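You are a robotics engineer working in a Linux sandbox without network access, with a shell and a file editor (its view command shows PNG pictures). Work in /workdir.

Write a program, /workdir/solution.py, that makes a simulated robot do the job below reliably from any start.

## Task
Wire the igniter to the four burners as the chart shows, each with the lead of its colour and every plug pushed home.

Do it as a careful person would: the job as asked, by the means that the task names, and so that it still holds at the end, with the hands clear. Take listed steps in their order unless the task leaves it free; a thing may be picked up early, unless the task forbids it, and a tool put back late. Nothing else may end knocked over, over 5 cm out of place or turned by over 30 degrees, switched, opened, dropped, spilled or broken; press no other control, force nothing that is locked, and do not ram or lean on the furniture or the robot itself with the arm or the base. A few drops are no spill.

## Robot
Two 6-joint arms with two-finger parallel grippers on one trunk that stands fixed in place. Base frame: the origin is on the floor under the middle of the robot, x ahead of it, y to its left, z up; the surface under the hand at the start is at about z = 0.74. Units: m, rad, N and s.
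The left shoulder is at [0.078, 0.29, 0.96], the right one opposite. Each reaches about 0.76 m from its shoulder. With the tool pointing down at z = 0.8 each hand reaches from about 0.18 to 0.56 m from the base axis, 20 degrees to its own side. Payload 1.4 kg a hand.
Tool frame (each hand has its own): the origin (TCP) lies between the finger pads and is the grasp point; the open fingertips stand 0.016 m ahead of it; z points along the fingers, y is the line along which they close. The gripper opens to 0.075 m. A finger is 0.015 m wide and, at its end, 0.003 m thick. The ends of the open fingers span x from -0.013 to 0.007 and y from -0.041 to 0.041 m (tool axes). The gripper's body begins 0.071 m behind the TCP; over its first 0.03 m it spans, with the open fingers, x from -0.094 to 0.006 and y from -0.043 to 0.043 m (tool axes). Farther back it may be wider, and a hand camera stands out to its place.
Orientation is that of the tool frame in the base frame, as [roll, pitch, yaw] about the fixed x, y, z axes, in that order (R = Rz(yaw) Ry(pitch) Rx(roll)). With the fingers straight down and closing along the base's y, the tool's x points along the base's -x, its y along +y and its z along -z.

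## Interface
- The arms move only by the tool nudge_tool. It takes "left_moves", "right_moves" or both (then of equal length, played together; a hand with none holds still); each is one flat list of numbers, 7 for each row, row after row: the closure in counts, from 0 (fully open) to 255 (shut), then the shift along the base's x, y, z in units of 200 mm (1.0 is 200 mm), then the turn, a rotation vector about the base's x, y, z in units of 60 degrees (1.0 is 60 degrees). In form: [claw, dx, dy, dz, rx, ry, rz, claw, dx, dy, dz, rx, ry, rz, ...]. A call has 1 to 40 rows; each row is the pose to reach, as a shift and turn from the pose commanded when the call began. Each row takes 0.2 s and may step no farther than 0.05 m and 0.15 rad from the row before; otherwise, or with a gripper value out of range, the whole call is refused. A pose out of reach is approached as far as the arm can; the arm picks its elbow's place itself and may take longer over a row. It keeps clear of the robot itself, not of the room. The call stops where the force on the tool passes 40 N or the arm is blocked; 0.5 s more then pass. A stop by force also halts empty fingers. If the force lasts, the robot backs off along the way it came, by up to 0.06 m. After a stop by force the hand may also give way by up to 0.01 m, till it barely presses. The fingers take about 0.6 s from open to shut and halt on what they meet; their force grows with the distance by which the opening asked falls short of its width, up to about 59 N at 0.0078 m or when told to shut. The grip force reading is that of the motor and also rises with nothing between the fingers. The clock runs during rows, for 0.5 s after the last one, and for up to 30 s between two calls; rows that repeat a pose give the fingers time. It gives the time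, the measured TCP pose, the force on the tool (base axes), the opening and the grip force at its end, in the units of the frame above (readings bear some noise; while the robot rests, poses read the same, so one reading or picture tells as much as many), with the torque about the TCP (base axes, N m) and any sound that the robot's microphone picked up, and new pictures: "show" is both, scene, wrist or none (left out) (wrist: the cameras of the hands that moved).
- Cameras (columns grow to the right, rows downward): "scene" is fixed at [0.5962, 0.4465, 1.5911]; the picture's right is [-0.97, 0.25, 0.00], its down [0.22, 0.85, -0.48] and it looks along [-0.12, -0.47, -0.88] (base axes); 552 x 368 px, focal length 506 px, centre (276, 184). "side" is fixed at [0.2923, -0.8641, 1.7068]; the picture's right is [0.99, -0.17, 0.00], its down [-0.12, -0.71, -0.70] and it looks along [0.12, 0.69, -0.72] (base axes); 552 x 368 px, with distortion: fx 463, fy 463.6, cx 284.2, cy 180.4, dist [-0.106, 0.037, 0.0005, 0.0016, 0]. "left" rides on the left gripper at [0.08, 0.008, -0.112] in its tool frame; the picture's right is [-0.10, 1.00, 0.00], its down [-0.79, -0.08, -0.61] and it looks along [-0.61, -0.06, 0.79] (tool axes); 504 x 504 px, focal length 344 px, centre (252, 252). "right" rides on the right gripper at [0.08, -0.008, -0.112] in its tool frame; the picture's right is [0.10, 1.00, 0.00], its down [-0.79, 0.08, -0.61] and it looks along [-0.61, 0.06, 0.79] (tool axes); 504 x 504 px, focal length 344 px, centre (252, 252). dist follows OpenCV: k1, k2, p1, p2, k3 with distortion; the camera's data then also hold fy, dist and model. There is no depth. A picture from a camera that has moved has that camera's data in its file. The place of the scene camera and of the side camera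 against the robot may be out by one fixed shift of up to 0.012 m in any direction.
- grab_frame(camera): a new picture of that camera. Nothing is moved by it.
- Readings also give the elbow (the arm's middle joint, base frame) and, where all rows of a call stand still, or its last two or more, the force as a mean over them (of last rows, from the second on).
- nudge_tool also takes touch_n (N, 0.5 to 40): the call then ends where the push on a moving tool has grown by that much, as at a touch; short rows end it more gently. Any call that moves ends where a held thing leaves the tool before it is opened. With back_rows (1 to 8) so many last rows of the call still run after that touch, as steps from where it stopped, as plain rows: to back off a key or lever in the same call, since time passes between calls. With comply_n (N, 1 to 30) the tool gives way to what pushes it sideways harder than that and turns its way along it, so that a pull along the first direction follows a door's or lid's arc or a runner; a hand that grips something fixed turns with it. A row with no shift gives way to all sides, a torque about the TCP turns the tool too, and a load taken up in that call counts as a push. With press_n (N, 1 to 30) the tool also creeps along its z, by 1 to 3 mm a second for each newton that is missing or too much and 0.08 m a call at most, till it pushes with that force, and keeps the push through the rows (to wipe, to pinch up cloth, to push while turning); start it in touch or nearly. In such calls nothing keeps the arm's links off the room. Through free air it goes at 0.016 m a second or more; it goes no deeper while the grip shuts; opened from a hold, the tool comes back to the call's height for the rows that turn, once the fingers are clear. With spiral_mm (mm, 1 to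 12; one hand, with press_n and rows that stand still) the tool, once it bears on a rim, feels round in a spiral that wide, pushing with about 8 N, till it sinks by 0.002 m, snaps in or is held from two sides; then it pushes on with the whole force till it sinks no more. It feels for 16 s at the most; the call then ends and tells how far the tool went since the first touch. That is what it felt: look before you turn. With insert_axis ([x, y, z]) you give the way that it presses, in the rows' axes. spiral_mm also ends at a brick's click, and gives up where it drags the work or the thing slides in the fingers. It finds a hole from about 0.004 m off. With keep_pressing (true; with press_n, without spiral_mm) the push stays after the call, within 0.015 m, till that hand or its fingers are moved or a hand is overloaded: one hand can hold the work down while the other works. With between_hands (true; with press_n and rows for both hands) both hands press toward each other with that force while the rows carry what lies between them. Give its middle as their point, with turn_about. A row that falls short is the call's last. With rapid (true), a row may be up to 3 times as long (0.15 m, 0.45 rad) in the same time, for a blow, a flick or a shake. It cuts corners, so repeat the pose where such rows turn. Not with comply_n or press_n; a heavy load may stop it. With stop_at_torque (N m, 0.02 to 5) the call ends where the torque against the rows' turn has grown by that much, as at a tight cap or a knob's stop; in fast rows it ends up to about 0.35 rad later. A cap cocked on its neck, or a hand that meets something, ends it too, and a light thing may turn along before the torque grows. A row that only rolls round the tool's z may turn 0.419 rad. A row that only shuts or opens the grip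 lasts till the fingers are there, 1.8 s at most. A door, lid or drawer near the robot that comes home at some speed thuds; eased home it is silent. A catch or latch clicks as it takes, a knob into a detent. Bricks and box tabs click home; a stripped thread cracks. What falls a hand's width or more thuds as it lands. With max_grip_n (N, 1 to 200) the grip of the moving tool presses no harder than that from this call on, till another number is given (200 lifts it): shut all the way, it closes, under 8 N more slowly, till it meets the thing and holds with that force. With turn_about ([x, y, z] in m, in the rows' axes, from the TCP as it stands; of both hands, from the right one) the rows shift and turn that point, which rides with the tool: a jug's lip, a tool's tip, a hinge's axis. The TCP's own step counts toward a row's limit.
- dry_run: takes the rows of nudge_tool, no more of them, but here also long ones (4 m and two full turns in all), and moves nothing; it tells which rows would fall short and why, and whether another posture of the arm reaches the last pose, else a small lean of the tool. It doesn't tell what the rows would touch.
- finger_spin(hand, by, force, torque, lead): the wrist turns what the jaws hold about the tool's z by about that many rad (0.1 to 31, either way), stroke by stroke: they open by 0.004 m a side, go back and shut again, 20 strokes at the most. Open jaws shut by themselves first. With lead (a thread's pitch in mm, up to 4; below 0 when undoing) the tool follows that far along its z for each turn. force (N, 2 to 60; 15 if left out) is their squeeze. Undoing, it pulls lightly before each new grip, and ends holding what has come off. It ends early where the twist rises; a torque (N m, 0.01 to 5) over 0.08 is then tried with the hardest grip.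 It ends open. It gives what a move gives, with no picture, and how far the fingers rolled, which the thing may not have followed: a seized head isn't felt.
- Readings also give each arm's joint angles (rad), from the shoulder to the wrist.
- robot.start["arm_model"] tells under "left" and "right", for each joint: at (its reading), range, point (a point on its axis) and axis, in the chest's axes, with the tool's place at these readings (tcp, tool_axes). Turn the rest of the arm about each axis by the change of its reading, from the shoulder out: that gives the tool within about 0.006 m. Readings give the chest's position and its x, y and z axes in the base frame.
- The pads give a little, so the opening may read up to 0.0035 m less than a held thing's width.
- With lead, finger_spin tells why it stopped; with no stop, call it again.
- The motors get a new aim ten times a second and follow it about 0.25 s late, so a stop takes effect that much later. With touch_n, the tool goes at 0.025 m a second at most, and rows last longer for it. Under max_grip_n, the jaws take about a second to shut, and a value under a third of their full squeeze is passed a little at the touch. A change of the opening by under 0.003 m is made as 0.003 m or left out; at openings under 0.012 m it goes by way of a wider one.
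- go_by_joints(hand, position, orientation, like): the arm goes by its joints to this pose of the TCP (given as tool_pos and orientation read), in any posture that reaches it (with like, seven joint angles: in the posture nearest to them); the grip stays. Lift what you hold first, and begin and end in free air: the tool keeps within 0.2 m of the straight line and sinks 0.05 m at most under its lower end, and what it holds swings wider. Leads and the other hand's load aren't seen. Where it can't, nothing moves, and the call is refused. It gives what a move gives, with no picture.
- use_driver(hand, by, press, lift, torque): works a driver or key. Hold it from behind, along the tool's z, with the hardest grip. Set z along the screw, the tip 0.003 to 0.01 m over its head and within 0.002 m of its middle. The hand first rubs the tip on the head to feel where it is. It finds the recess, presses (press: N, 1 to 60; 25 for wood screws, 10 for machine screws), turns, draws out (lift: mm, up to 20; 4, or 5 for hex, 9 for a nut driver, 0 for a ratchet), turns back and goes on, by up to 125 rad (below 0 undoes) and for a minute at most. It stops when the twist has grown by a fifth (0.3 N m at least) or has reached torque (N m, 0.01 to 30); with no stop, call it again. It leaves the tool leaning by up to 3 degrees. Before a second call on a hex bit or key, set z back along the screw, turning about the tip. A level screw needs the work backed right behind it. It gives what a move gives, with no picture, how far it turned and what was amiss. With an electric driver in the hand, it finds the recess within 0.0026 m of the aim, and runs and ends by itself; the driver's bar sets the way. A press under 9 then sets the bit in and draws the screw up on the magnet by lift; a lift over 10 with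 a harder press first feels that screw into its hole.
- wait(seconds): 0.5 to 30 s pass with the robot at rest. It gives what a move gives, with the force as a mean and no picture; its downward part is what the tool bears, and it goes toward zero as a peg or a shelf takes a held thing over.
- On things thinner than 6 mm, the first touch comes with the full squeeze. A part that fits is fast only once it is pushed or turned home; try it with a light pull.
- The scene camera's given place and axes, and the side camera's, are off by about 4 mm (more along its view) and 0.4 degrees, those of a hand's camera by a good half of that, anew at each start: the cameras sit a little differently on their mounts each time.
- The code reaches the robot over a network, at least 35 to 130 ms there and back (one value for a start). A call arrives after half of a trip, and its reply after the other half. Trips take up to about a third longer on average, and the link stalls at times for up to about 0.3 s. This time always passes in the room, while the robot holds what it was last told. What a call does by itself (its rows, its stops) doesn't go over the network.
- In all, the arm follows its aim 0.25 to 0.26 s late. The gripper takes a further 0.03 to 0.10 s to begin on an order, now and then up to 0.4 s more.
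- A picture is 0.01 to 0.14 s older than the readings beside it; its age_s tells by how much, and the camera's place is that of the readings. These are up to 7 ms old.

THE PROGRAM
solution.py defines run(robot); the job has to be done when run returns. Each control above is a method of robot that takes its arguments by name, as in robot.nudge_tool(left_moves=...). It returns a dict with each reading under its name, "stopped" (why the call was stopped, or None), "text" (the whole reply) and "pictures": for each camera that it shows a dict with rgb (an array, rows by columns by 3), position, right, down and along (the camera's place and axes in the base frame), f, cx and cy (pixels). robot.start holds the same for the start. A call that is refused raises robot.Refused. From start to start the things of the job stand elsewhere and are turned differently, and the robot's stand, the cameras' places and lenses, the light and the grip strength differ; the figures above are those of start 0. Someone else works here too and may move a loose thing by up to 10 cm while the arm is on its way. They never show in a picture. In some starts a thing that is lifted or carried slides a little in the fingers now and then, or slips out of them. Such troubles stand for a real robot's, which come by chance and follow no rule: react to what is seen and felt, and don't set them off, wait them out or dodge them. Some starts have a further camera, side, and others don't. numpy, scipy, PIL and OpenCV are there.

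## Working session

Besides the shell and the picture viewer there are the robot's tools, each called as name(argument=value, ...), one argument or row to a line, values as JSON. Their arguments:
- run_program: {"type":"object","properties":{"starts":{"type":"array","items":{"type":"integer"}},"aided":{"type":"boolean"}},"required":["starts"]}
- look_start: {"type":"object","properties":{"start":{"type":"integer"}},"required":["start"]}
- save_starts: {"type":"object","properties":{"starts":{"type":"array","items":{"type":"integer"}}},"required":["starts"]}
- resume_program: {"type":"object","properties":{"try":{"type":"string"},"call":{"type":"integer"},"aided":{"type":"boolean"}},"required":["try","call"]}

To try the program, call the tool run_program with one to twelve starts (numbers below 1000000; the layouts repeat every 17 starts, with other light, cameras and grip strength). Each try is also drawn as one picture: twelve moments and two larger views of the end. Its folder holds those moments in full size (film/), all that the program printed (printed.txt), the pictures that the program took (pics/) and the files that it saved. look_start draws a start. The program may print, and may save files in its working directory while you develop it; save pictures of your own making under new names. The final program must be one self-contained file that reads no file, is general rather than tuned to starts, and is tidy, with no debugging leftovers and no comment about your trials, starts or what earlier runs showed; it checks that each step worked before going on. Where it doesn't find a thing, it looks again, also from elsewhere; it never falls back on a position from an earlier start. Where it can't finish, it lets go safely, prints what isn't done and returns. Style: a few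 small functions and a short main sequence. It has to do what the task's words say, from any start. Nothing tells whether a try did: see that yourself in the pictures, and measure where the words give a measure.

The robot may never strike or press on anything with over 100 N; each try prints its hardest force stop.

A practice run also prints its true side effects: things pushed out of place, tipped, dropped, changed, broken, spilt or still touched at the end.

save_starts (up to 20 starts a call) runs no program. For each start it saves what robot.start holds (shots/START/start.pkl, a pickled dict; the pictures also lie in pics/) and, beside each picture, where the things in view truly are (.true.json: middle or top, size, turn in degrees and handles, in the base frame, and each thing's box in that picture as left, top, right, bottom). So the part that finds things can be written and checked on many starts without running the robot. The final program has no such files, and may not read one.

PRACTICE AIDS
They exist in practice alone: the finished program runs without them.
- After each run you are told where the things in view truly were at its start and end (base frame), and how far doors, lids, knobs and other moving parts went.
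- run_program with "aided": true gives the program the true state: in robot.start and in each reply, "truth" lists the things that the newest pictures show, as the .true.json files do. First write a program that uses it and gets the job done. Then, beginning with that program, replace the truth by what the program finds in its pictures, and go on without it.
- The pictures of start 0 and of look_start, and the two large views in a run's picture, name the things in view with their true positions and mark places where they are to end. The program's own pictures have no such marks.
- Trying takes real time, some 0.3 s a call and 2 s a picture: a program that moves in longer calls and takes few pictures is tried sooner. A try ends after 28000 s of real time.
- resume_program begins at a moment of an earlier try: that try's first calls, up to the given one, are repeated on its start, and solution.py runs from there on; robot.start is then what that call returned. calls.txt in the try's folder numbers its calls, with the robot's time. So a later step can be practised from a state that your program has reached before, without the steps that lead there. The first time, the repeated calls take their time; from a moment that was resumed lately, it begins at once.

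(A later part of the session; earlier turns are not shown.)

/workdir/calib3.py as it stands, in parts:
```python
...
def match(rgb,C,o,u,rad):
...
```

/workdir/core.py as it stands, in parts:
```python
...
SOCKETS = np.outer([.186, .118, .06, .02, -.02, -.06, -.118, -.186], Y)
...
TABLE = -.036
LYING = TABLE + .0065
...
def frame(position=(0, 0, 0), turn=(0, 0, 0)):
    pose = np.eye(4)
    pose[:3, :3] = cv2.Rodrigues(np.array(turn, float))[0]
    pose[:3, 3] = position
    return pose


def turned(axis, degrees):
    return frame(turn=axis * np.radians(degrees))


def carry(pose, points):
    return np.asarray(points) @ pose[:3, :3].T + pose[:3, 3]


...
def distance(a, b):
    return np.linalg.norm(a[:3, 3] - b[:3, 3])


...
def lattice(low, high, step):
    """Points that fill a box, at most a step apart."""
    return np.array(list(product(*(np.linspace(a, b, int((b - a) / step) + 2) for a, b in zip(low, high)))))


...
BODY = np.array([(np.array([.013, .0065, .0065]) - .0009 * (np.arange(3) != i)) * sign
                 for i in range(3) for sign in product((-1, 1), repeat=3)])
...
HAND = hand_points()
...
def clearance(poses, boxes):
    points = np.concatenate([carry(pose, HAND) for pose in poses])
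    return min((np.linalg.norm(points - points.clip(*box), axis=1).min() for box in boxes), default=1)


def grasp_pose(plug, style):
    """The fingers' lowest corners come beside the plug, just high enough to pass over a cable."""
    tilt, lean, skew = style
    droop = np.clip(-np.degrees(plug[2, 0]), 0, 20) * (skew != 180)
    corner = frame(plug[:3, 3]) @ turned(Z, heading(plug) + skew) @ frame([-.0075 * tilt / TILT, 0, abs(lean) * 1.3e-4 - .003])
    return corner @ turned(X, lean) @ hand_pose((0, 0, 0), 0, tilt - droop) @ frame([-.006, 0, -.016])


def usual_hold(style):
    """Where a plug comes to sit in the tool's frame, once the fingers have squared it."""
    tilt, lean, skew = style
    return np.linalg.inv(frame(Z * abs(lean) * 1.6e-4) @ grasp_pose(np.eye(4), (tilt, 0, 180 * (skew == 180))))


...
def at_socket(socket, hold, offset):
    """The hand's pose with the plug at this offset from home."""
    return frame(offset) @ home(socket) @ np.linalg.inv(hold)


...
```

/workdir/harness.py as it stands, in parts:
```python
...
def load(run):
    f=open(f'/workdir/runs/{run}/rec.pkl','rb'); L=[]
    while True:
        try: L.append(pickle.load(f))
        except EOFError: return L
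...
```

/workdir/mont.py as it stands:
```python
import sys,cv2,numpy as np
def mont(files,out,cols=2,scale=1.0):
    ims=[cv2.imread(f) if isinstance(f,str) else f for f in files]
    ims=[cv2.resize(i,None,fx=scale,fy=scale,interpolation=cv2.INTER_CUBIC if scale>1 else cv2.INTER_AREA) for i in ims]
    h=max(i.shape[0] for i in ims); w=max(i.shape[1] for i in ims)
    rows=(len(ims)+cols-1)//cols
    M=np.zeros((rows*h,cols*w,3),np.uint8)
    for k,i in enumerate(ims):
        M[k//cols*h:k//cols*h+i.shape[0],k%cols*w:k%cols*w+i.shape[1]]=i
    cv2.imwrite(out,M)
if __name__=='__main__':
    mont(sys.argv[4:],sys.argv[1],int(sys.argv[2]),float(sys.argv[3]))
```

```bash
cd /workdir && cat harness.py | head -70; cat sv.py; grep -n "stopped" runs/030_start*/log.txt | cut -c1-150; grep -n -B6 "row 5" runs/030_start82/log.txt | cut -c1-170
```

```text
"""Development only: records calls, replays them offline or in front of a resumed run."""
import pickle, os, sys, time, traceback, builtins, numpy as np, cv2
np.set_printoptions(suppress=True, linewidth=220, precision=4)
OUT=[None]
def log(*a):
    print(*a, file=OUT[0] or sys.stdout, flush=True)
def pack(r):
    r=dict(r)
    if r.get('pictures'):
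        r['pictures']={k:{**p,'rgb':cv2.imencode('.png',p['rgb'],[cv2.IMWRITE_PNG_COMPRESSION,1])[1]} for k,p in r['pictures'].items()}
    return r
def unpack(r):
    r=dict(r)
    if r.get('pictures'):
        r['pictures']={k:{**p,'rgb':cv2.imdecode(p['rgb'],cv2.IMREAD_UNCHANGED)} for k,p in r['pictures'].items()}
    return r
def load(run):
    f=open(f'/workdir/runs/{run}/rec.pkl','rb'); L=[]
    while True:
        try: L.append(pickle.load(f))
        except EOFError: return L
class End(BaseException): pass
class Refused(Exception): pass
class Rec:
    def __init__(s, robot, past=None):
        s.robot=robot; s.past=past or []; s.n=0; s.Refused=robot.Refused if robot else Refused
        s.f=open('rec.pkl','wb') if robot else None
        s.start=unpack(s.past[0][2]) if s.past else robot.start
        s.last=s.start; s.dump(('start',{},pack(s.start)))
    def dump(s,x):
        if s.f: pickle.dump(x,s.f); s.f.flush()
    def __getattr__(s,name):
        def call(**k):
            s.n+=1
            if s.n<len(s.past):
                r=unpack(s.past[s.n][2])
                if s.past[s.n][0]!=name: log('REPLAY MISMATCH',s.n,name,s.past[s.n][0])
            elif s.robot is None: raise End()
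            else:
                try: r=getattr(s.robot,name)(**k)
                except s.robot.Refused as e:
                    log('REFUSED',e); s.n-=1; raise
            s.dump((name,k,pack(r))); s.last=r
            extra=[x for x in r['text'].split('\n') if not x.startswith(('left_','right_','chest','t:','left joints','right joints','taken','stops so far'))]
            if extra and name!='grab_frame': log(f'  [{s.n}] t={r.get("t")}',' | '.join(extra)[:330])
            return r
        return call
def run(robot, main, resume=None):
    OUT[0]=open('log.txt','w'); t=time.time()
    R=Rec(robot, load(resume[0])[:resume[1]+1] if resume else None)
    builtins.log=log; builtins.REC=R
    try: main(R)
    except Exception:
        log(traceback.format_exc()); print(traceback.format_exc()[-600:])
    log('END calls',R.n,'t',R.last.get('t'),'real',round(time.time()-t),'cpu',round(time.process_time()))
def replay(run, main, upto=None):
    R=Rec(None, load(run)[:upto+1 if upto else None]); builtins.log=log; builtins.REC=R
    try: main(R)
    except End: pass
    return R
# recorded pictures of a run: python sv.py run [calls]  (a-b: all in the range)
import sys,harness,cv2,numpy as np
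from mont import mont
L=harness.load(sys.argv[1]); ims=[]
has=[i for i,l in enumerate(L) if l[2].get('pictures')]
ns=[]
for a in sys.argv[2:]:
    if '-' in a: lo,hi=map(int,a.split('-')); ns+=[i for i in has if lo<=i<=hi]
    else: ns.append(min(has,key=lambda i:abs(i-int(a))))
for n in ns:
    r=harness.unpack(L[n][2]); p=list(r['pictures'].values())[0]['rgb'][:340][::-1,::-1,::-1].copy(); ims.append(cv2.putText(p,str(n),(3,15),0,.5,(0,0,255),2))
mont(ims,'v/a.png',3)
runs/030_start81/log.txt:83:  [113] t=328.0 heard: snap | stopped in row 17 (left hand): the arm was blocked; the commanded pose is now the measured o
runs/030_start82/log.txt:103:  [146] t=409.2 stopped in row 18 (right hand): the arm was blocked (hand on something outside); the commanded pose is no
runs/030_start82/log.txt:114:  [159] t=446.4 stopped in row 18 (right hand): the arm was blocked (hand on something outside); the commanded pose is no
runs/030_start82/log.txt:209:  [315] t=874.0 stopped in row 5 (right hand): the force on the tool passed its limit at 40 N (the readings are from afte
runs/030_start82/log.txt:210:SETBACK stopped in row 5 (right hand): the force on the tool passed its limit at 40 N (the readings are from after the st
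runs/030_start83/log.txt:61:  [81] t=214.6 heard: snap | stopped in row 18 (right hand): the arm was blocked; the commanded pose is now the measured o
runs/030_start87/log.txt:60:  [86] t=226.4 stopped in row 5 (left hand): the force on the tool passed its limit at 40 N (the readings are from after t
runs/030_start87/log.txt:61:SETBACK stopped in row 5 (left hand): the force on the tool passed its limit at 40 N (the readings are from after the stop
runs/030_start87/log.txt:78:  [114] t=305.8 stopped in row 17 (left hand): the arm was blocked (hand on something outside); the commanded pose is now 
runs/030_start87/log.txt:80:  [115] t=309.7 stopped in row 17 (left hand): the arm was blocked (hand on something outside); the commanded pose is now 
runs/030_start87/log.txt:90:  [127] t=341.9 stopped in row 17 (left hand): the arm was blocked (hand on something outside); the commanded pose is now 
runs/030_start87/log.txt:92:  [128] t=345.7 stopped in row 17 (left hand): the arm was blocked (hand on something outside); the commanded pose is now 
runs/030_start87/log.txt:102:  [140] t=379.0 stopped in row 17 (left hand): the arm was blocked (hand on something outside); the commanded pose is now
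runs/030_start87/log.txt:104:  [141] t=382.9 stopped in row 17 (left hand): the arm was blocked (hand on something outside); the commanded pose is now
203-survey 310 b(-157,-43,-96) 0.84 y(-200,78,88) 0.86 
204-  options y+3:1.65 b-4:2.00 y+None:3.15 b-None:3.50
205-JOB right yellow (-199.9,78.2,-29.1|y88 p-1 r-0) (41, 0, 0) 3
206-  above (-200.7,82.2,-30.1|y89 p1 r2) 0.85 0.03
207-  style (41, 0, 0) 3 3714
208-  near (-200.6,83.5,-27.8|y88 p1 r2) 0.89
209:  [315] t=874.0 stopped in row 5 (right hand): the force on the tool passed its limit at 40 N (the readings are from after the stop); the commanded pose is now the me
210:SETBACK stopped in row 5 (right hand): the force on the tool passed its limit at 40 N (the readings are from after the stop); the commanded pose is now the measured o
```

```bash
cd /workdir && export OMP_NUM_THREADS=1 && cat > t26.py <<'E'
import harness,sys,numpy as np
for run,ns in (('030_start82',range(312,318)),('030_start87',range(83,89)),('030_start87',range(112,116)),('030_start82',range(143,147))):
    L=harness.load(run)
    for n in ns:
        name,k,r=L[n]; side='left' if 'left_moves' in k else 'right'
        print(run,n,side,len(k[side+'_moves'])//7,r[side+'_tool_pos'],r[side+'_orientation'],'F',r[side+'_wrist_force'],'T',r[side+'_torque'],r[side+'_joint angles'],(r['stopped'] or '')[:30])
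    print()
E
python t26.py; python sv.py 030_start82 314 316 141 147 148 149
```

```text
030_start82 312 right 1 [0.2713, -0.0698, 0.8609] [3.093, 0.553, -1.656] F [-0.7, 0.1, 0.3] T [-0.01, 0.02, 0.01] [0.696, 0.063, 0.0, 2.285, 0.419, 1.15, -0.723] 
030_start82 313 right 15 [0.2735, -0.048, 0.7744] [3.081, 0.74, -1.651] F [1.2, -0.5, -1.3] T [-0.01, -0.01, -0.03] [0.67, 0.353, 0.0, 2.491, -0.215, 1.007, -0.693] 
030_start82 314 right 1 [0.2735, -0.0481, 0.7744] [3.081, 0.74, -1.651] F [0.2, 0.5, 0.0] T [0.01, -0.02, 0.02] [0.67, 0.353, 0.0, 2.491, -0.215, 1.007, -0.693] 
030_start82 315 right 12 [0.2733, -0.0314, 0.7588] [3.07, 0.738, -1.663] F [-0.4, -0.8, 0.3] T [-0.04, 0.05, 0.04] [0.714, 0.445, 0.0, 2.456, -0.291, 1.03, -0.641] stopped in row 5 (right hand):
030_start82 316 right 4 [0.2733, -0.0314, 0.7588] [3.072, 0.738, -1.663] F [-0.3, -0.5, 0.7] T [0.02, -0.02, 0.02] [0.714, 0.445, 0.0, 2.456, -0.291, 1.03, -0.641] 
030_start82 317 right 8 [0.2693, -0.0595, 0.8584] [3.069, 0.731, -1.667] F [2.1, 1.6, -1.4] T [0.0, -0.02, -0.03] [0.648, 0.033, 0.0, 2.403, 0.215, 1.0, -0.709] 

030_start87 83 left 1 [0.3891, -0.042, 0.8577] [2.801, 0.365, 1.576] F [0.0, -0.1, -1.0] T [0.0, -0.01, 0.02] [0.874, 0.557, 0.0, 1.656, 0.438, 1.613, -0.637] 
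030_start87 84 left 16 [0.3951, -0.0634, 0.7674] [2.637, 0.492, 1.396] F [0.1, 0.7, 0.1] T [0.01, -0.02, -0.03] [0.887, 0.719, 0.0, 1.913, -0.182, 1.574, -0.73] 
030_start87 85 left 1 [0.3952, -0.0634, 0.7674] [2.637, 0.492, 1.396] F [-0.3, 1.0, 0.4] T [0.02, 0.02, -0.01] [0.887, 0.719, 0.0, 1.913, -0.182, 1.574, -0.73] 
030_start87 86 left 12 [0.405, -0.078, 0.7559] [2.634, 0.497, 1.384] F [0.0, 0.2, 0.2] T [0.02, -0.01, 0.01] [0.887, 0.796, 0.0, 1.829, -0.178, 1.566, -0.737] stopped in row 5 (left hand): 
030_start87 87 left 4 [0.4049, -0.078, 0.7558] [2.634, 0.497, 1.384] F [0.7, 0.2, 0.7] T [0.03, -0.01, 0.02] [0.887, 0.796, 0.0, 1.829, -0.178, 1.566, -0.737] 
030_start87 88 left 6 [0.3884, -0.0559, 0.8532] [2.635, 0.496, 1.384] F [-0.5, 1.1, 0.3] T [-0.02, -0.01, -0.03] [0.885, 0.48, 0.0, 1.895, 0.073, 1.564, -0.74] 

030_start87 112 left 13 [0.5113, 0.1653, 0.7838] [3.11, 0.496, 3.098] F [-2.9, 0.7, -1.7] T [0.01, 0.06, 0.03] [0.325, 0.71, 0.0, 1.703, 0.257, 1.735, 0.25] 
030_start87 113 left 22 [0.5137, 0.1639, 0.7832] [3.108, 0.494, 3.096] F [-0.7, 1.2, -3.6] T [-0.09, -0.13, -0.01] [0.326, 0.721, 0.0, 1.688, 0.264, 1.735, 0.25] 
030_start87 114 left 27 [0.514, 0.1652, 0.783] [3.11, 0.496, 3.101] F [-0.7, 0.6, -3.5] T [0.02, 0.13, 0.02] [0.323, 0.719, 0.0, 1.691, 0.26, 1.733, 0.251] stopped in row 17 (left hand):
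030_start87 115 left 32 [0.5094, 0.1654, 0.7843] [3.112, 0.473, 3.105] F [-3.6, 0.0, -1.5] T [-0.04, 0.04, 0.0] [0.323, 0.716, 0.0, 1.684, 0.293, 1.73, 0.258] stopped in row 17 (left hand):

030_start82 143 right 12 [0.4592, 0.0157, 0.7893] [3.086, 0.524, 3.091] F [-4.5, 0.2, -0.6] T [-0.01, 0.02, -0.04] [0.717, 0.829, 0.0, 1.461, 0.421, 1.883, 0.684] 
030_start82 144 right 18 [0.4617, 0.016, 0.7888] [3.087, 0.534, 3.089] F [1.6, 2.6, -2.6] T [-0.07, -0.2, -0.06] [0.717, 0.834, 0.0, 1.456, 0.415, 1.892, 0.682] 
030_start82 145 right 24 [0.4616, 0.0161, 0.7888] [3.089, 0.527, 3.089] F [-2.1, -0.3, -1.4] T [0.02, -0.34, -0.08] [0.717, 0.838, 0.0, 1.445, 0.428, 1.888, 0.686] 
030_start82 146 right 28 [0.4609, 0.0156, 0.7891] [3.078, 0.51, 3.079] F [-1.3, -0.5, -2.3] T [-0.02, 0.09, 0.03] [0.71, 0.838, 0.0, 1.44, 0.44, 1.871, 0.693] stopped in row 18 (right hand)
```

View /workdir/v/a.png

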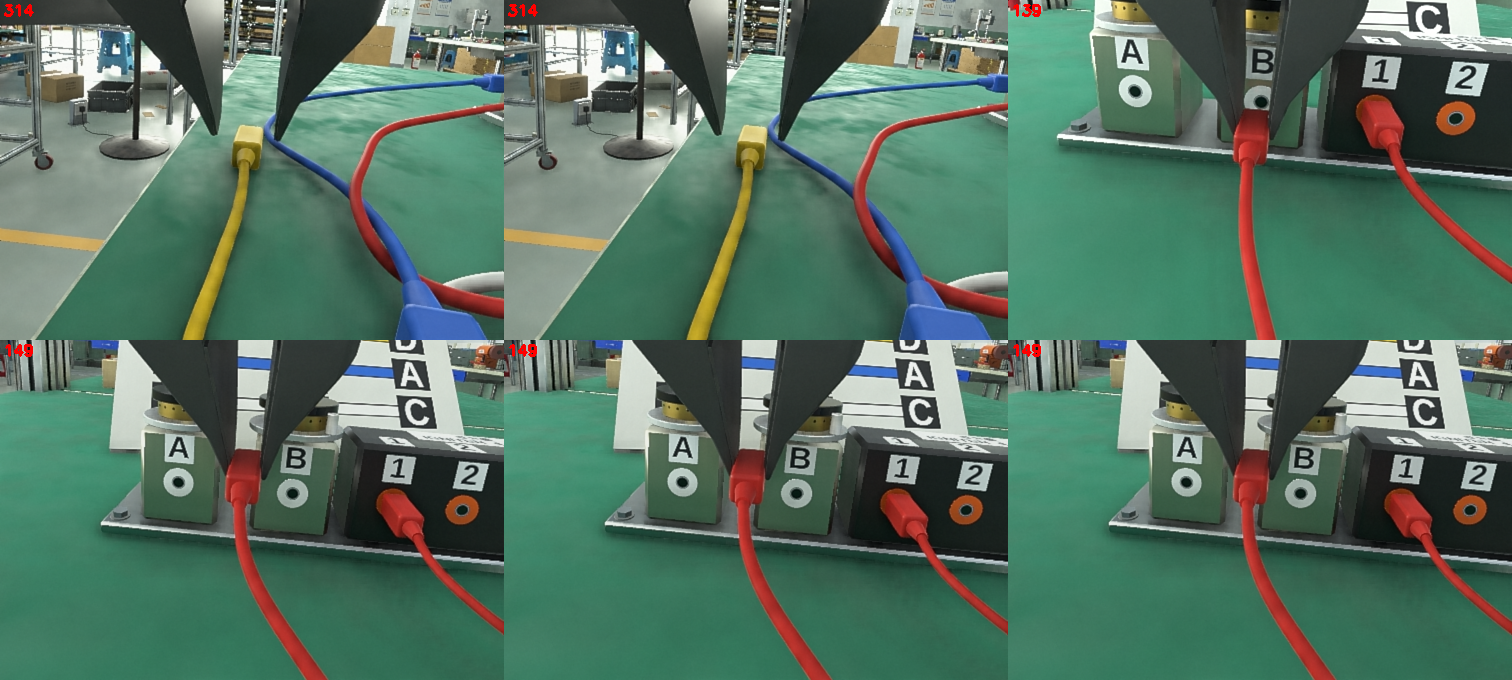

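```bash
cd /workdir && export OMP_NUM_THREADS=1 && grep -n -A6 "def desc" dbg.py; cat > t27.py <<'E'
from dbg import *
from core import *
import re,glob
def und(s):
    m=re.search(r'\(([-\d.]+),([-\d.]+),([-\d.]+)\|y([-\d]+) p([-\d]+) r([-\d]+)\)',s); v=list(map(float,m.groups()))
    return frame(np.array(v[:3])/1e3)@turned(Z,v[3])@turned(Y,v[4])@turned(X,v[5])
rows=[]
for f in sorted(glob.glob('runs/030_*/log.txt')+glob.glob('runs/027_*/log.txt')+glob.glob('runs/022_*/log.txt')):
    st=None; first=False
    for l in open(f):
        m=re.match(r'JOB (\w+) (\w+) \S+ \S+ \S+ \((\d+), (-?\d+), (-?\d+)\) (\w+)',l)
        if m: st=tuple(map(int,m.groups()[2:5])); so=m.group(6); col=m.group(2); side=m.group(1)
        m=re.match(r'  style \((\d+), (-?\d+), (-?\d+)\)',l)
        if m: st=tuple(map(int,m.groups()))
        if l.startswith('  hold'): h=und(l); first=True
        if l.startswith('  push 2') and first and so!='None':
            first=False; hold=usual_hold(st)@h; P=at_socket(int(so),hold,X*0)
            tilt=np.degrees(np.arctan2(P[0,2],-P[2,2])); front=carry(P,[.007,0,.016])-SOCKETS[int(so)]
            rows.append((front[0]*1e3,tilt,front[2]*1e3,P[0,3]*1e3,P[2,3]*1e3,int(so),'snap' in l,f[5:16],col,side,st, carry(P,[-.013,0,.016])[0]*1e3, carry(P,[-.009,0,.016])[0]*1e3))
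print(len(rows), sum(r[6] for r in rows))
for r in sorted(rows,key=lambda r:-r[-1])[:45]+[r for r in rows if not r[6]]: print(*[round(x,1) if isinstance(x,float) else x for x in r])
E
python t27.py
```

```text
17:def desc(p):
18-    a=p[:3,0]; return f"({p[0,3]*1e3:.1f},{p[1,3]*1e3:.1f},{p[2,3]*1e3:.1f}|y{np.degrees(np.arctan2(a[1],a[0])):.0f} p{np.degrees(np.arcsin(a[2])):.0f} r{np.degrees(np.arcsin(p[2,1])):.0f})"
19-def cached(n):
20-    st,d=pickle.load(open(f'/workdir/cache/{n}.pkl','rb'))
21-    class Rb: start=st
22-    arms=[]; f=f'/workdir/cache/m{n}.pkl'; M=pickle.load(open(f,'rb')) if os.path.exists(f) else {}
23-    for side in('left','right'):
206 183
-16.5 36.0 -2.6 -20.2 14.4 0 True 030_start75 blue right (35, 0, 0) -0.3 -3.5
-16.1 39.0 -1.1 -20.8 15.7 1 False 030_start82 red right (35, 0, 0) -0.6 -3.7
-16.2 39.0 -1.0 -20.8 15.8 1 False 030_start82 red right (35, 0, 0) -0.6 -3.7
-16.4 39.0 -1.0 -21.0 15.8 1 False 030_start82 red right (35, 0, 0) -0.8 -3.9
-16.6 41.0 -1.5 -21.9 15.2 4 True 027_start67 blue left (41, 0, 0) -1.6 -4.6
-16.7 41.0 2.5 -22.0 19.2 2 False 027_start70 red left (41, 25, 0) -1.7 -4.7
-17.0 40.0 1.0 -22.0 17.8 4 True 030_start82 blue left (41, 10, 0) -1.7 -4.8
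-17.9 35.0 -2.8 -21.4 14.3 2 True 027_start60 red right (35, 0, 0) -1.5 -4.8
-17.9 36.0 -4.1 -21.6 13.0 0 False 027_start68 blue left (35, 0, 0) -1.7 -4.9
-18.0 36.0 -0.3 -21.8 16.8 1 True 030_start75 red right (35, 25, 0) -1.8 -5.1
-18.0 37.0 -3.3 -22.0 13.7 1 True 027_start64 red left (35, 0, -12) -2.0 -5.2
-17.2 42.0 -4.0 -22.7 12.5 0 True 027_start66 blue right (41, 0, 0) -2.3 -5.3
-18.1 37.0 -4.2 -22.1 12.8 5 True 027_start70 white left (35, 0, 0) -2.1 -5.3
-17.6 40.0 -2.1 -22.6 14.6 2 False 030_start87 red left (35, 18, 0) -2.3 -5.4
-17.8 39.0 -2.9 -22.5 13.9 6 True 027_start70 white left (35, 10, 12) -2.3 -5.4
-18.3 37.0 -2.0 -22.3 15.0 3 True 030_start72 yellow right (35, 0, 0) -2.3 -5.5
-18.2 38.0 -3.0 -22.5 14.0 7 True 030_start74 yellow right (35, -10, 0) -2.4 -5.6
-18.5 36.0 -5.7 -22.3 11.4 4 True 030_start75 blue right (35, 0, 0) -2.3 -5.6
-17.8 40.0 -2.1 -22.8 14.6 2 False 030_start87 red left (35, 18, 0) -2.5 -5.6
-17.9 40.0 -0.2 -22.8 16.6 1 True 030_start84 red right (41, 0, 0) -2.5 -5.6
-17.3 43.0 -3.9 -23.1 12.6 0 True 030_start76 blue right (41, 0, 0) -2.7 -5.6
-18.5 37.0 1.1 -22.5 18.1 5 True 027_start64 white right (35, -18, 0) -2.5 -5.7
-18.7 36.0 -3.7 -22.4 13.4 1 True 030_start76 red right (35, 0, 0) -2.5 -5.7
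-18.7 36.0 -2.9 -22.4 14.2 2 True 027_start71 red right (35, 0, 0) -2.5 -5.7
-18.5 37.0 -2.9 -22.6 14.1 2 True 030_start81 red left (35, 0, 0) -2.6 -5.7
-17.7 42.0 -2.5 -23.2 14.1 5 False 030_start81 white left (35, -10, -12) -2.8 -5.8
-18.7 36.0 -5.2 -22.5 11.9 4 True 027_start62 blue right (35, 0, 12) -2.6 -5.8
-17.5 43.0 -3.0 -23.3 13.4 4 True 030_start84 blue left (41, 0, 0) -2.9 -5.8
-17.6 43.0 -2.5 -23.4 14.0 3 True 027_start63 yellow right (41, 0, 0) -2.9 -5.9
-18.1 40.0 -3.9 -23.0 12.9 1 True 030_start82 red right (41, 0, 0) -2.8 -5.9
-18.9 36.0 -4.6 -22.7 12.5 7 True 030_start80 yellow right (35, 0, 0) -2.8 -6.0
-17.8 43.0 1.2 -23.6 17.7 1 True 027_start67 red right (41, 0, 0) -3.2 -6.1
-19.2 35.0 -4.8 -22.7 12.3 7 True 027_start63 yellow right (35, 0, 0) -2.8 -6.1
-19.2 35.0 -3.8 -22.7 13.3 1 True 030_start81 red left (35, 0, -12) -2.8 -6.1
-19.1 36.0 -3.4 -22.8 13.7 7 True 030_start78 yellow right (35, 0, 0) -2.9 -6.1
-17.8 44.0 -3.4 -23.8 12.9 3 True 030_start74 yellow right (41, 0, 0) -3.4 -6.3
-19.4 35.0 -1.5 -22.9 15.6 2 True 030_start83 red right (35, 0, 0) -3.0 -6.3
-18.5 41.0 -3.2 -23.7 13.5 7 True 030_start82 yellow right (41, 0, 0) -3.4 -6.4
-18.3 42.0 -4.6 -23.8 12.0 0 True 027_start61 blue left (41, 0, 0) -3.4 -6.4
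-17.7 45.0 -1.9 -24.1 14.4 0 True 030_start83 blue right (41, -10, -12) -3.6 -6.4
-19.4 36.0 -3.2 -23.1 13.9 7 True 027_start60 yellow right (35, -18, 12) -3.2 -6.4
-19.2 37.0 -3.5 -23.2 13.5 1 True 027_start69 red left (35, 0, 0) -3.2 -6.4
-19.3 37.0 -4.4 -23.3 12.6 4 True 030_start74 blue right (35, 0, 0) -3.3 -6.5
-19.3 37.0 -4.1 -23.3 12.9 1 True 030_start83 red right (35, 0, 0) -3.3 -6.5
-19.6 35.0 0.9 -23.1 18.0 6 True 030_start83 white right (35, 18, 0) -3.2 -6.5
-18.7 41.0 -2.5 -23.9 14.2 2 False 027_start61 red left (41, 0, 0) -3.6 -6.6
-20.6 42.0 -4.4 -26.1 12.2 1 False 027_start62 red left (41, 0, 0) -5.7 -8.7
-18.3 44.0 -5.9 -24.4 10.4 4 False 027_start65 blue left (41, 0, 0) -4.0 -6.8
-22.6 44.0 -5.0 -28.7 11.4 1 False 027_start67 red right (41, 0, 0) -8.2 -11.1
-22.0 42.0 -5.8 -27.5 10.8 1 False 027_start67 red right (41, 0, 0) -7.1 -10.1
-22.4 43.0 -9.4 -28.2 7.1 1 False 027_start67 red right (41, 0, 0) -7.8 -10.7
-17.9 36.0 -4.1 -21.6 13.0 0 False 027_start68 blue left (35, 0, 0) -1.7 -4.9
-22.3 38.0 -3.9 -26.6 13.0 6 False 027_start68 white left (41, 0, 0) -6.5 -9.7
-16.7 41.0 2.5 -22.0 19.2 2 False 027_start70 red left (41, 25, 0) -1.7 -4.7
-20.7 41.0 -4.3 -25.9 12.4 7 False 027_start70 yellow left (41, 0, 0) -5.6 -8.6
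-18.4 44.0 -3.4 -24.4 12.9 3 False 027_start71 yellow right (41, 0, 0) -4.0 -6.9
-21.5 42.0 -4.3 -27.0 12.3 5 False 030_start72 white right (41, 0, 0) -6.6 -9.6
-18.5 43.0 -3.1 -24.3 13.4 5 False 030_start78 white left (35, 0, 0) -3.9 -6.8
-17.7 42.0 -2.5 -23.2 14.1 5 False 030_start81 white left (35, -10, -12) -2.8 -5.8
-18.9 47.0 -5.2 -25.9 10.8 3 False 030_start81 yellow right (41, 0, 0) -5.3 -8.0
-16.1 39.0 -1.1 -20.8 15.7 1 False 030_start82 red right (35, 0, 0) -0.6 -3.7
-16.4 39.0 -1.0 -21.0 15.8 1 False 030_start82 red right (35, 0, 0) -0.8 -3.9
-16.2 39.0 -1.0 -20.8 15.8 1 False 030_start82 red right (35, 0, 0) -0.6 -3.7
-19.3 48.0 -3.2 -26.5 12.7 5 False 030_start83 white right (41, -10, 0) -5.9 -8.6
-19.6 43.0 -2.8 -25.4 13.7 0 False 030_start84 blue left (41, 0, 0) -4.9 -7.9
-19.1 40.0 -1.6 -24.0 15.1 2 False 030_start87 red left (35, 18, 0) -3.8 -6.8
-17.6 40.0 -2.1 -22.6 14.6 2 False 030_start87 red left (35, 18, 0) -2.3 -5.4
-17.8 40.0 -2.1 -22.8 14.6 2 False 030_start87 red left (35, 18, 0) -2.5 -5.6
```

```bash
cd /workdir && export OMP_NUM_THREADS=1 && python - <<'E'
s=open('t27.py').read()
s=s.replace("turned(Y,v[4])","turned(Y,-v[4])")
s=s.replace("carry(P,[-.013,0,.016])[0]*1e3, carry(P,[-.009,0,.016])[0]*1e3))","heard(f,n), min(pen(P,b) for b in RAIL[1:])*-1e3))")
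s=s.replace("for l in open(f):","LL=open(f).readlines()\n    for n,l in enumerate(LL):")
s=s.replace("rows=[]","""rows=[]
def heard(f,n): return any('snap' in l for l in LL[n:n+5] if l.startswith('  push'))
def pen(P,b):
    z=np.linspace(-.07,.016,87); pts=carry(P,np.c_[.81*z-.019,z*0,z]); s=SOCKETS[int(so)]
    k=(pts[:,2]<b[1,2])&(pts[:,1]>b[0,1])&(pts[:,1]<b[1,1])
    return (b[0,0]-pts[k,0]).min() if k.any() else 1
""")
s=s.replace("[:45]+[r for r in rows if not r[6]]","[:40]+[r for r in rows if not r[-2]]")
open('t27.py','w').write(s)
E
python t27.py
```

```text
206 183
-16.3 31.0 -0.6 -18.5 16.8 1 False 030_start82 red right (35, 0, 0) False 5.6
-16.3 31.0 -0.6 -18.5 16.7 1 False 030_start82 red right (35, 0, 0) False 5.6
-16.5 31.0 -0.5 -18.7 16.8 1 False 030_start82 red right (35, 0, 0) False 5.4
-18.2 31.0 -2.2 -20.4 15.1 6 True 027_start70 white left (35, 10, 12) True 4.1
-18.5 32.0 -2.4 -21.0 14.9 7 True 030_start74 yellow right (35, -10, 0) True 2.7
-19.9 31.0 -2.5 -22.2 14.8 6 True 030_start72 white right (35, 10, 0) True 2.3
-16.6 34.0 -2.5 -19.7 14.7 0 True 030_start75 blue right (35, 0, 0) True 2.2
-18.2 33.0 -2.9 -21.1 14.3 1 True 027_start64 red left (35, 0, -12) True 1.8
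-20.2 32.0 -3.9 -22.8 13.4 7 True 027_start61 yellow right (35, 0, 12) True 1.0
-20.6 32.0 -6.9 -23.1 10.4 6 True 030_start75 white right (35, 0, 12) True 1.0
-18.0 34.0 -3.9 -21.1 13.3 0 False 027_start68 blue left (35, 0, 0) True 0.9
-20.6 32.0 -4.4 -23.1 12.9 6 True 027_start69 white right (35, 0, 0) True 0.7
-19.4 33.0 -3.1 -22.3 14.2 1 True 027_start69 red left (35, 0, 0) True 0.6
-18.0 34.0 -0.1 -21.2 17.1 1 True 030_start75 red right (35, 25, 0) True 0.5
-19.5 33.0 -3.6 -22.4 13.6 1 True 030_start83 red right (35, 0, 0) True 0.4
-22.3 31.0 -5.4 -24.6 11.9 0 True 030_start81 blue left (41, 0, 0) True 0.3
-18.8 34.0 -3.5 -21.9 13.7 1 True 030_start76 red right (35, 0, 0) True 0.1
-19.1 34.0 -4.4 -22.2 12.8 7 True 030_start80 yellow right (35, 0, 0) True -0.1
-20.4 33.0 -4.5 -23.2 12.7 6 True 027_start62 white left (35, 0, 0) True -0.3
-19.2 34.0 -3.2 -22.3 14.0 7 True 030_start78 yellow right (35, 0, 0) True -0.3
-20.2 33.0 -2.0 -23.0 15.2 7 True 027_start67 yellow right (35, 10, 0) True -0.3
-19.5 34.0 -3.0 -22.6 14.2 7 True 027_start60 yellow right (35, -18, 12) True -0.7
-18.1 28.0 -1.3 -19.4 16.2 5 False 030_start81 white left (35, -10, -12) True -0.9
-19.2 35.0 -4.8 -22.7 12.3 7 True 027_start63 yellow right (35, 0, 0) True -1.4
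-19.2 27.0 -1.4 -20.2 16.0 5 False 030_start78 white left (35, 0, 0) False -1.4
-19.2 35.0 -3.8 -22.7 13.3 1 True 030_start81 red left (35, 0, -12) True -1.5
-19.7 35.0 -3.2 -23.2 13.9 0 True 027_start69 blue left (35, 0, 0) True -2.1
-17.9 30.0 -1.3 -19.9 16.1 2 False 030_start87 red left (35, 18, 0) False -2.2
-19.6 35.0 0.9 -23.1 18.0 6 True 030_start83 white right (35, 18, 0) True -2.3
-18.1 30.0 -1.3 -20.1 16.1 2 False 030_start87 red left (35, 18, 0) False -2.4
-17.9 37.0 -1.2 -22.0 15.8 0 True 030_start83 blue right (41, -10, -12) True -2.6
-19.9 28.0 -1.4 -21.3 16.1 4 True 027_start71 blue left (35, 18, 12) True -2.8
-19.3 30.0 -0.6 -21.2 16.8 2 False 030_start87 red left (35, 18, 0) False -3.6
-19.8 30.0 -1.0 -21.8 16.4 5 True 027_start71 white right (35, -10, 0) True -4.1
-17.3 40.0 -3.9 -22.2 12.9 0 True 027_start66 blue right (41, 0, 0) True -4.3
-18.4 33.0 -3.8 -21.2 13.4 5 True 027_start70 white left (35, 0, 0) True -4.3
-17.6 39.0 -3.6 -22.2 13.2 0 True 030_start76 blue right (41, 0, 0) True -4.4
-18.4 33.0 -1.6 -21.2 15.6 3 True 030_start72 yellow right (35, 0, 0) True -4.5
-20.0 31.0 -4.0 -22.3 13.3 5 True 027_start65 white right (35, 0, 0) True -4.5
-17.7 39.0 1.5 -22.3 18.3 1 True 027_start67 red right (41, 0, 0) True -4.6
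-18.7 41.0 -2.5 -23.9 14.2 2 False 027_start61 red left (41, 0, 0) False -8.8
-18.9 38.0 -5.4 -23.3 11.6 4 False 027_start65 blue left (41, 0, 0) False -8.1
-23.1 38.0 -3.9 -27.4 13.0 1 False 027_start67 red right (41, 0, 0) False -8.8
-22.2 40.0 -5.5 -27.1 11.3 1 False 027_start67 red right (41, 0, 0) False -9.2
-23.1 39.0 -8.7 -27.7 8.1 1 False 027_start67 red right (41, 0, 0) False -9.9
-19.2 27.0 -1.4 -20.2 16.0 5 False 030_start78 white left (35, 0, 0) False -1.4
-16.3 31.0 -0.6 -18.5 16.7 1 False 030_start82 red right (35, 0, 0) False 5.6
-16.5 31.0 -0.5 -18.7 16.8 1 False 030_start82 red right (35, 0, 0) False 5.4
-16.3 31.0 -0.6 -18.5 16.8 1 False 030_start82 red right (35, 0, 0) False 5.6
-19.3 30.0 -0.6 -21.2 16.8 2 False 030_start87 red left (35, 18, 0) False -3.6
-17.9 30.0 -1.3 -19.9 16.1 2 False 030_start87 red left (35, 18, 0) False -2.2
-18.1 30.0 -1.3 -20.1 16.1 2 False 030_start87 red left (35, 18, 0) False -2.4
```

```bash
cd /workdir && export OMP_NUM_THREADS=1 && cat > t28.py <<'E'
from dbg import *
from core import *
import re,glob
def und(s):
    m=re.search(r'\(([-\d.]+),([-\d.]+),([-\d.]+)\|y([-\d]+) p([-\d]+) r([-\d]+)\)',s); v=list(map(float,m.groups()))
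    return frame(np.array(v[:3])/1e3)@turned(Z,v[3])@turned(Y,-v[4])@turned(X,v[5])
rows=[]
B=lattice((-.094, -.043, -.13), (.006, .043, -.07), .004)
for f in sorted(glob.glob('runs/030_*/log.txt')+glob.glob('runs/027_*/log.txt')):
    LL=open(f).readlines()
    for n,l in enumerate(LL):
        if l.startswith('survey'): P=[frame([int(a)/1e3,int(b)/1e3,LYING])@turned(Z,int(c)) for a,b,c in re.findall(r'\((-?\d+),(-?\d+),(-?\d+)\)',l)]
        m=re.match(r'  style \((\d+), (-?\d+), (-?\d+)\)',l) or re.match(r'JOB \w+ \w+ \S+ \S+ \S+ \((\d+), (-?\d+), (-?\d+)\)',l)
        if m: st=tuple(map(int,m.groups()))
        if l.startswith('  near'):
            p=und(l); g=grasp_pose(p,st)
            others=[np.percentile(carry(o,BODY),[0,100],axis=0) for o in P if distance(o,p)>.02]
            pts=carry(g,B); c=min([np.linalg.norm(pts-pts.clip(*b),axis=1).min() for b in others],default=1)
            rows.append((clearance([g],others)*1e3,c*1e3,(carry(g,HAND[:900])[:,2].min()-TABLE)*1e3,(pts[:,2].min()-TABLE)*1e3,f[5:16],st,LL[n+1].strip()[:50],LL[n+2].strip()[:30]))
print(len(rows))
for k in (0,3):
    for r in sorted(rows,key=lambda r:r[k])[:22]: print(*[round(x,1) if isinstance(x,float) else x for x in r])
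    print()
for r in rows:
    if 'stopped' in r[-2]: print(*[round(x,1) if isinstance(x,float) else x for x in r])
E
python t28.py
```

```text
216
2.7 51.6 0.0 52.8 030_start80 (41, 18, 12) off [ 1.3  1.2  0.6 -2.5 -7.7  4.3] width 0.0118
3.0 48.9 1.0 53.8 027_start68 (41, 18, 0) off [ 2.2 -1.1  1.9 -3.6 -6.8  2. ] width 0.0118
3.0 53.7 4.0 62.9 027_start63 (41, -10, 0) SETBACK the plug is no longer there survey 78 b(-147,108,92) 0.81 
3.9 47.1 0.7 53.5 030_start84 (41, -18, 12) off [ 0.1  0.2  2.1  0.9 -5.3  0.5] width 0.0119
4.0 60.7 2.9 67.8 027_start63 (41, 0, -12) off [-0.4 -0.  -0.6  1.9  0.4 -1. ] width 0.012
4.1 79.9 2.8 73.2 027_start62 (35, 0, 0) off [-0.7  0.1 -1.2  0.2  1.3  3.4] width 0.0121
5.3 55.5 2.3 67.2 027_start69 (41, 0, 0) off [ 1.   0.1  1.1  0.7 -3.5  0.5] width 0.012
5.4 55.0 1.1 59.2 030_start87 (35, 18, 0) off [ 1.1 -1.7  2.2 -6.9 -7.4 -1.7] width 0.0117
6.6 63.7 3.6 76.5 030_start82 (35, 0, 0) off [ 1.2  0.1  3.5  8.5 -6.9 -4.5] width 0.0117
8.0 51.7 -0.4 51.2 030_start87 (35, 25, 0) [86] t=226.4 stopped in row 5 (left hand): the for SETBACK stopped in row 5 (left
8.3 58.5 5.3 70.2 027_start67 (41, 0, -12) off [ 1.4 -1.6  1.1  5.7 -7.1 -1.8] width 0.0118
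9.0 55.6 2.1 67.0 027_start63 (41, 0, 0) off [-0.1  1.5  2.3  2.8  1.1  3.8] width 0.0118
9.2 55.6 3.7 68.6 030_start87 (41, 0, 0) off [ 0.2 -0.3  1.5  0.6 -0.2 -2.4] width 0.0117
9.3 68.1 -0.9 45.7 027_start70 (41, 25, 0) off [ 1.8 -3.5  2.  -7.1 -8.9 -0.8] width 0.0116
9.4 56.7 4.4 69.3 027_start60 (41, 0, 0) off [-1.  -1.  -0.5 -5.9 -1.   0.3] width 0.012
10.7 55.1 3.2 68.1 030_start72 (41, 0, 0) off [ 0.6 -1.   1.5  2.2 -2.8 -2.2] width 0.012
10.9 58.5 5.2 71.1 030_start84 (41, 0, 0) off [ 1.3  0.2  1.5 -2.5  0.1  6.2] width 0.0119
11.6 49.5 1.6 60.5 027_start61 (41, -10, 0) off [ 1.5 -1.6  1.2 -3.5 -2.3  0.5] width 0.0119
11.9 74.2 2.6 69.4 030_start78 (41, 0, 0) off [ 0.2  1.   2.4 -5.5 -4.7  7.4] width 0.0117
12.0 86.1 2.3 67.2 027_start61 (41, 0, 0) off [ 1.8 -1.7  1.3 -3.6 -2.4 -2.7] width 0.012
12.0 45.1 0.8 53.6 027_start63 (41, 18, 12) off [-0.  -0.3  0.4 -1.4  0.9  0.9] width 0.0118
12.7 57.4 3.0 67.9 030_start72 (41, 0, 0) off [ 0.8  0.1  0.1  1.8 -2.4 -1.2] width 0.012

52.0 93.5 -1.2 45.4 030_start74 (41, 25, 0) off [ 0.7 -0.2  1.8 -4.4 -4.3  3.2] width 0.0127
9.3 68.1 -0.9 45.7 027_start70 (41, 25, 0) off [ 1.8 -3.5  2.  -7.1 -8.9 -0.8] width 0.0116
8.0 51.7 -0.4 51.2 030_start87 (35, 25, 0) [86] t=226.4 stopped in row 5 (left hand): the for SETBACK stopped in row 5 (left
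30.3 46.1 -0.5 52.3 030_start81 (41, -18, 0) off [  0.2   1.9   2.8   9.9  -3.4 -11.5] width 0.0116
1000.0 1000.0 -6.1 52.8 027_start63 (41, 10, 0) off [  9.7 -10.3  14.4 -10.3 -42.6 -15.8] off2 [  9.4  -8.2  14.4 -21.1 
2.7 51.6 0.0 52.8 030_start80 (41, 18, 12) off [ 1.3  1.2  0.6 -2.5 -7.7  4.3] width 0.0118
3.9 47.1 0.7 53.5 030_start84 (41, -18, 12) off [ 0.1  0.2  2.1  0.9 -5.3  0.5] width 0.0119
12.0 45.1 0.8 53.6 027_start63 (41, 18, 12) off [-0.  -0.3  0.4 -1.4  0.9  0.9] width 0.0118
3.0 48.9 1.0 53.8 027_start68 (41, 18, 0) off [ 2.2 -1.1  1.9 -3.6 -6.8  2. ] width 0.0118
28.0 44.5 1.1 53.9 027_start68 (41, -18, 0) off [ 0.4 -0.3  0.8  5.1 -1.6 -2.2] width 0.0118
108.0 111.5 1.1 53.9 030_start82 (41, 18, 0) off [ 0.4  0.   1.9 -2.2 -0.8 -2. ] width 0.0125
57.3 60.3 0.2 53.9 030_start76 (41, 18, 0) off [ 1.   0.1  1.9 -2.  -6.3  2.2] width 0.0118
16.8 81.3 1.2 54.0 027_start66 (41, -18, 0) off [ 1.1  1.   1.3  6.1 -5.6 -2.9] width 0.0118
113.0 113.0 1.3 54.1 027_start65 (41, 18, 0) off [ 1.4  0.7  1.3 -8.8 -4.9  2.2] width 0.0118
74.3 86.2 1.4 54.2 027_start66 (41, 18, 12) off [-0.3  1.8  0.4  0.3 -2.  -2.2] width 0.0118
97.0 97.0 -0.6 57.5 027_start64 (35, -18, 0) off [ 0.7  0.8  3.1  1.4 -3.5 -2.1] width 0.0117
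64.7 156.4 0.3 58.4 027_start71 (35, 18, 12) off [ 1.  -0.4  1.7 -3.5 -4.9 -0.5] width 0.0122
1000.0 1000.0 0.1 59.0 030_start72 (41, 10, 0) [268] t=726.0 right hand out of reach, approached  off [-23.3  21.3  68.4  68.3  
27.1 73.8 4.4 59.0 030_start75 (35, 25, 0) off [ 0.6 -0.   0.7  6.   7.3 -2.7] width 0.0118
84.6 111.0 1.0 59.1 030_start83 (35, 18, 0) off [ 0.3  0.4  0.6 -1.4 -3.1  2.4] width 0.012
5.4 55.0 1.1 59.2 030_start87 (35, 18, 0) off [ 1.1 -1.7  2.2 -6.9 -7.4 -1.7] width 0.0117
71.2 102.9 0.9 59.8 027_start70 (41, -10, 0) off [ 0.5 -1.7  0.7 -2.  -2.  -2.2] width 0.0119

24.0 74.3 5.2 70.1 030_start82 (41, 0, 0) [315] t=874.0 stopped in row 5 (right hand): the f SETBACK stopped in row 5 (righ
8.0 51.7 -0.4 51.2 030_start87 (35, 25, 0) [86] t=226.4 stopped in row 5 (left hand): the for SETBACK stopped in row 5 (left
```

```bash
cd /workdir && for s in 72 76; do echo == $s; grep -v calibrate runs/030_start$s/log.txt | cut -c1-330 | grep -B11 -A9 SETBACK; done; grep -c "COVERED" runs/030_*/log.txt | tr '\n' ' '; grep -h "PRESS\|REVOK\|pop" runs/030_*/log.txt; grep -h "out of reach" runs/0[23]*_*/log.txt | cut -c1-220
```

```text
== 72
  push 14 1.5 snap
survey 244 y(-174,-156,-50) 1.06 
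  options y-7:-0.07 y-None:1.43
JOB right yellow (-173.8,-156.3,-29.9|y-50 p-3 r2) (41, 0, 0) 7
  above (-172.4,-159.3,-32.0|y-52 p1 r-1) 0.89 0.0
  style (41, 0, 0) 7 0
  [247] t=677.5 right hand out of reach, approached as far as the arm can: row 4 (row 4: the arm would meet the robot's body; short by 0.019 m and 0.052 rad)
  near (-173.5,-158.4,-29.7|y-51 p0 r1) 0.9
  off [-10.5  14.1  38.4  30.2  34.5   2.2]
  off2 [ 0.4  2.2 26.6 32.1 33.3  2.2]
  width 0.0
SETBACK the fingers did not close on the plug alone
survey 262 y(-174,-156,-50) 0.98 
  options y-7:0.63 y-None:2.13
JOB right yellow (-173.9,-156.2,-30.2|y-50 p-3 r2) (41, 10, 0) 7
  resync [-9.3 15.4 38.8 31.9 31.4  7.4]
  above (-172.0,-159.5,-31.9|y-52 p1 r-0) 0.86 0.01
  style (41, 10, 0) 7 0
  [266] t=723.7 right hand out of reach, approached as far as the arm can: row 3 (row 3: the arm would meet the robot's body; short by 0.011 m and 0.017 rad)
  near (-171.4,-159.5,-31.8|y-52 p2 r-0) 0.93
  [268] t=726.0 right hand out of reach, approached as far as the arm can: row 2 (row 2: the arm would meet the robot's body; short by 0.012 m and 0.0 rad)
  off [-23.3  21.3  68.4  68.3  53.1  14.9]
  [269] t=726.9 right hand out of reach, approached as far as the arm can: row 1 (row 1: the arm would meet the robot's body; short by 0.003 m and 0.0 rad)
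  off2 [-22.7  21.   67.7  66.2  52.8  14.3]
  width 0.0
SETBACK the fingers did not close on the plug alone
  [275] t=739.4 right hand out of reach, approached as far as the arm can: row 16 (row 16: joint 4 at its end (1 is at the shoulder); short by 0.014 m and 0.052 rad)
  [279] t=747.1 right hand out of reach, approached as far as the arm can: row 1 (row 1: joint 4 at its end (1 is at the shoulder); short by 0.012 m and 0.017 rad)
survey 281 y(-175,-157,-50) 1.02 
  options y-7:1.33 y-None:2.83
JOB right yellow (-174.9,-157.3,-29.6|y-50 p-2 r3) (41, -10, 0) 7
  [282] t=756.1 right hand out of reach, approached as far as the arm can: row 17 (row 17: joint 6 at its end (1 is at the shoulder); short by 0.008 m and 0.035 rad)
  resync [  22.4   66.3   13.4  -21.6  108.2 -445.6]
  above (-173.7,-161.1,-31.8|y-53 p1 r-6) 0.87 0.01
  style (41, -10, 0) 7 0
== 76
INSPECT left [0] 2:-0.2/0.70 1:-0.0/0.79 3:0.6/0.85 4:0.4/0.94 0:0.0/0.00 5:0.8/0.90
INSPECT right [] 2:-1.4/0.83 3:-0.7/0.94 7:-0.6/0.74 4:-0.6/0.84 5:-0.4/0.84 6:-1.1/0.53
REVOKED {6: 'white', 4: 'blue', 5: 'white', 0: 'blue', 1: 'red', 2: 'red', 3: 'yellow', 7: 'yellow'} {0}
survey 301 b(-65,180,105) 0.45 
  options b+0:0.22 b+None:1.72
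JOB right blue (-65.3,180.4,-29.2|y105 p-1 r-24) (35, -10, 0) 0
  above (-74.5,186.6,-30.8|y74 p-2 r4) 0.28 0.0
  style (41, 0, 0) 0 0
  near (-74.6,186.6,-30.7|y76 p-2 r4) 0.05
  off [ 2.2  1.   0.5 10.4 -5.3 -2. ]
  width 0.0165
SETBACK the fingers did not close on the plug alone
survey 318 b(-68,184,102) 0.69 
  options b+0:0.93 b+None:2.43
JOB right blue (-68.4,184.3,-28.7|y102 p2 r-31) (35, -10, 0) 0
  above (-77.4,191.4,-30.3|y69 p-8 r0) 0.46 0.0
  style (41, 0, 0) 0 0
  near (-74.3,193.5,-25.0|y61 p-14 r-41) 0.65
  off [ 0.6 -0.4  1.3  5.6 -2.4  1.1]
  width 0.0165
SETBACK the fingers did not close on the plug alone
survey 335 b(-85,201,71) 0.67 
  options b+0:1.44 b+None:2.94
JOB right blue (-85.3,201.0,-27.3|y71 p6 r-1) (35, 0, 0) 0
  above (-86.8,205.4,-30.9|y61 p-2 r10) 0.76 0.03
  style (41, 0, 0) 0 0
  near (-85.1,205.7,-28.1|y60 p1 r10) 0.68
  off [ 0.3 -1.  -1.   4.7  0.7  4.3]
  width 0.0122
  hold 345 (-0.4,0.8,2.3|y-0 p-4 r0) 0.55 w 0.0122 [([423, 108, 816], -90.0, 86), ([467, -70, 776], -90.0, 91)]
runs/030_start72/log.txt:0 runs/030_start74/log.txt:0 runs/030_start75/log.txt:0 runs/030_start76/log.txt:1 runs/030_start78/log.txt:0 runs/030_start80/log.txt:0 runs/030_start81/log.txt:0 runs/030_start82/log.txt:1 runs/030_start83/log.txt:0 runs/030_start84/log.txt:0 runs/030_start86/log.txt:0 runs/030_start87/log.txt:0 PRESS 0 0.0118 [-0.8  0.3 -0.4  1.4  2.1 -3.2]
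  [247] t=687.5 heard: pop
REVOKED {6: 'white', 4: 'blue', 5: 'white', 0: 'blue', 1: 'red', 2: 'red', 3: 'yellow', 7: 'yellow'} {0}
  [54] t=128.5 left hand out of reach, approached as far as the arm can: row 1 (row 1: the arm can't take that pose from this posture; short by 0.0 m and 0.07 rad)
  [131] t=325.1 left hand out of reach, approached as far as the arm can: row 1 (row 1: the arm can't take that pose from this posture; short by 0.0 m and 0.052 rad)
SETBACK a pose is out of reach
  [61] t=153.8 right hand out of reach, approached as far as the arm can: row 1 (row 1: the arm can't take that pose from this posture; short by 0.0 m and 0.052 rad)
SETBACK a pose is out of reach
SETBACK a pose is out of reach
SETBACK a pose is out of reach
  [247] t=677.5 right hand out of reach, approached as far as the arm can: row 4 (row 4: the arm would meet the robot's body; short by 0.019 m and 0.052 rad)
  [266] t=723.7 right hand out of reach, approached as far as the arm can: row 3 (row 3: the arm would meet the robot's body; short by 0.011 m and 0.017 rad)
  [268] t=726.0 right hand out of reach, approached as far as the arm can: row 2 (row 2: the arm would meet the robot's body; short by 0.012 m and 0.0 rad)
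  [269] t=726.9 right hand out of reach, approached as far as the arm can: row 1 (row 1: the arm would meet the robot's body; short by 0.003 m and 0.0 rad)
  [275] t=739.4 right hand out of reach, approached as far as the arm can: row 16 (row 16: joint 4 at its end (1 is at the shoulder); short by 0.014 m and 0.052 rad)
  [279] t=747.1 right hand out of reach, approached as far as the arm can: row 1 (row 1: joint 4 at its end (1 is at the shoulder); short by 0.012 m and 0.017 rad)
  [282] t=756.1 right hand out of reach, approached as far as the arm can: row 17 (row 17: joint 6 at its end (1 is at the shoulder); short by 0.008 m and 0.035 rad)
```

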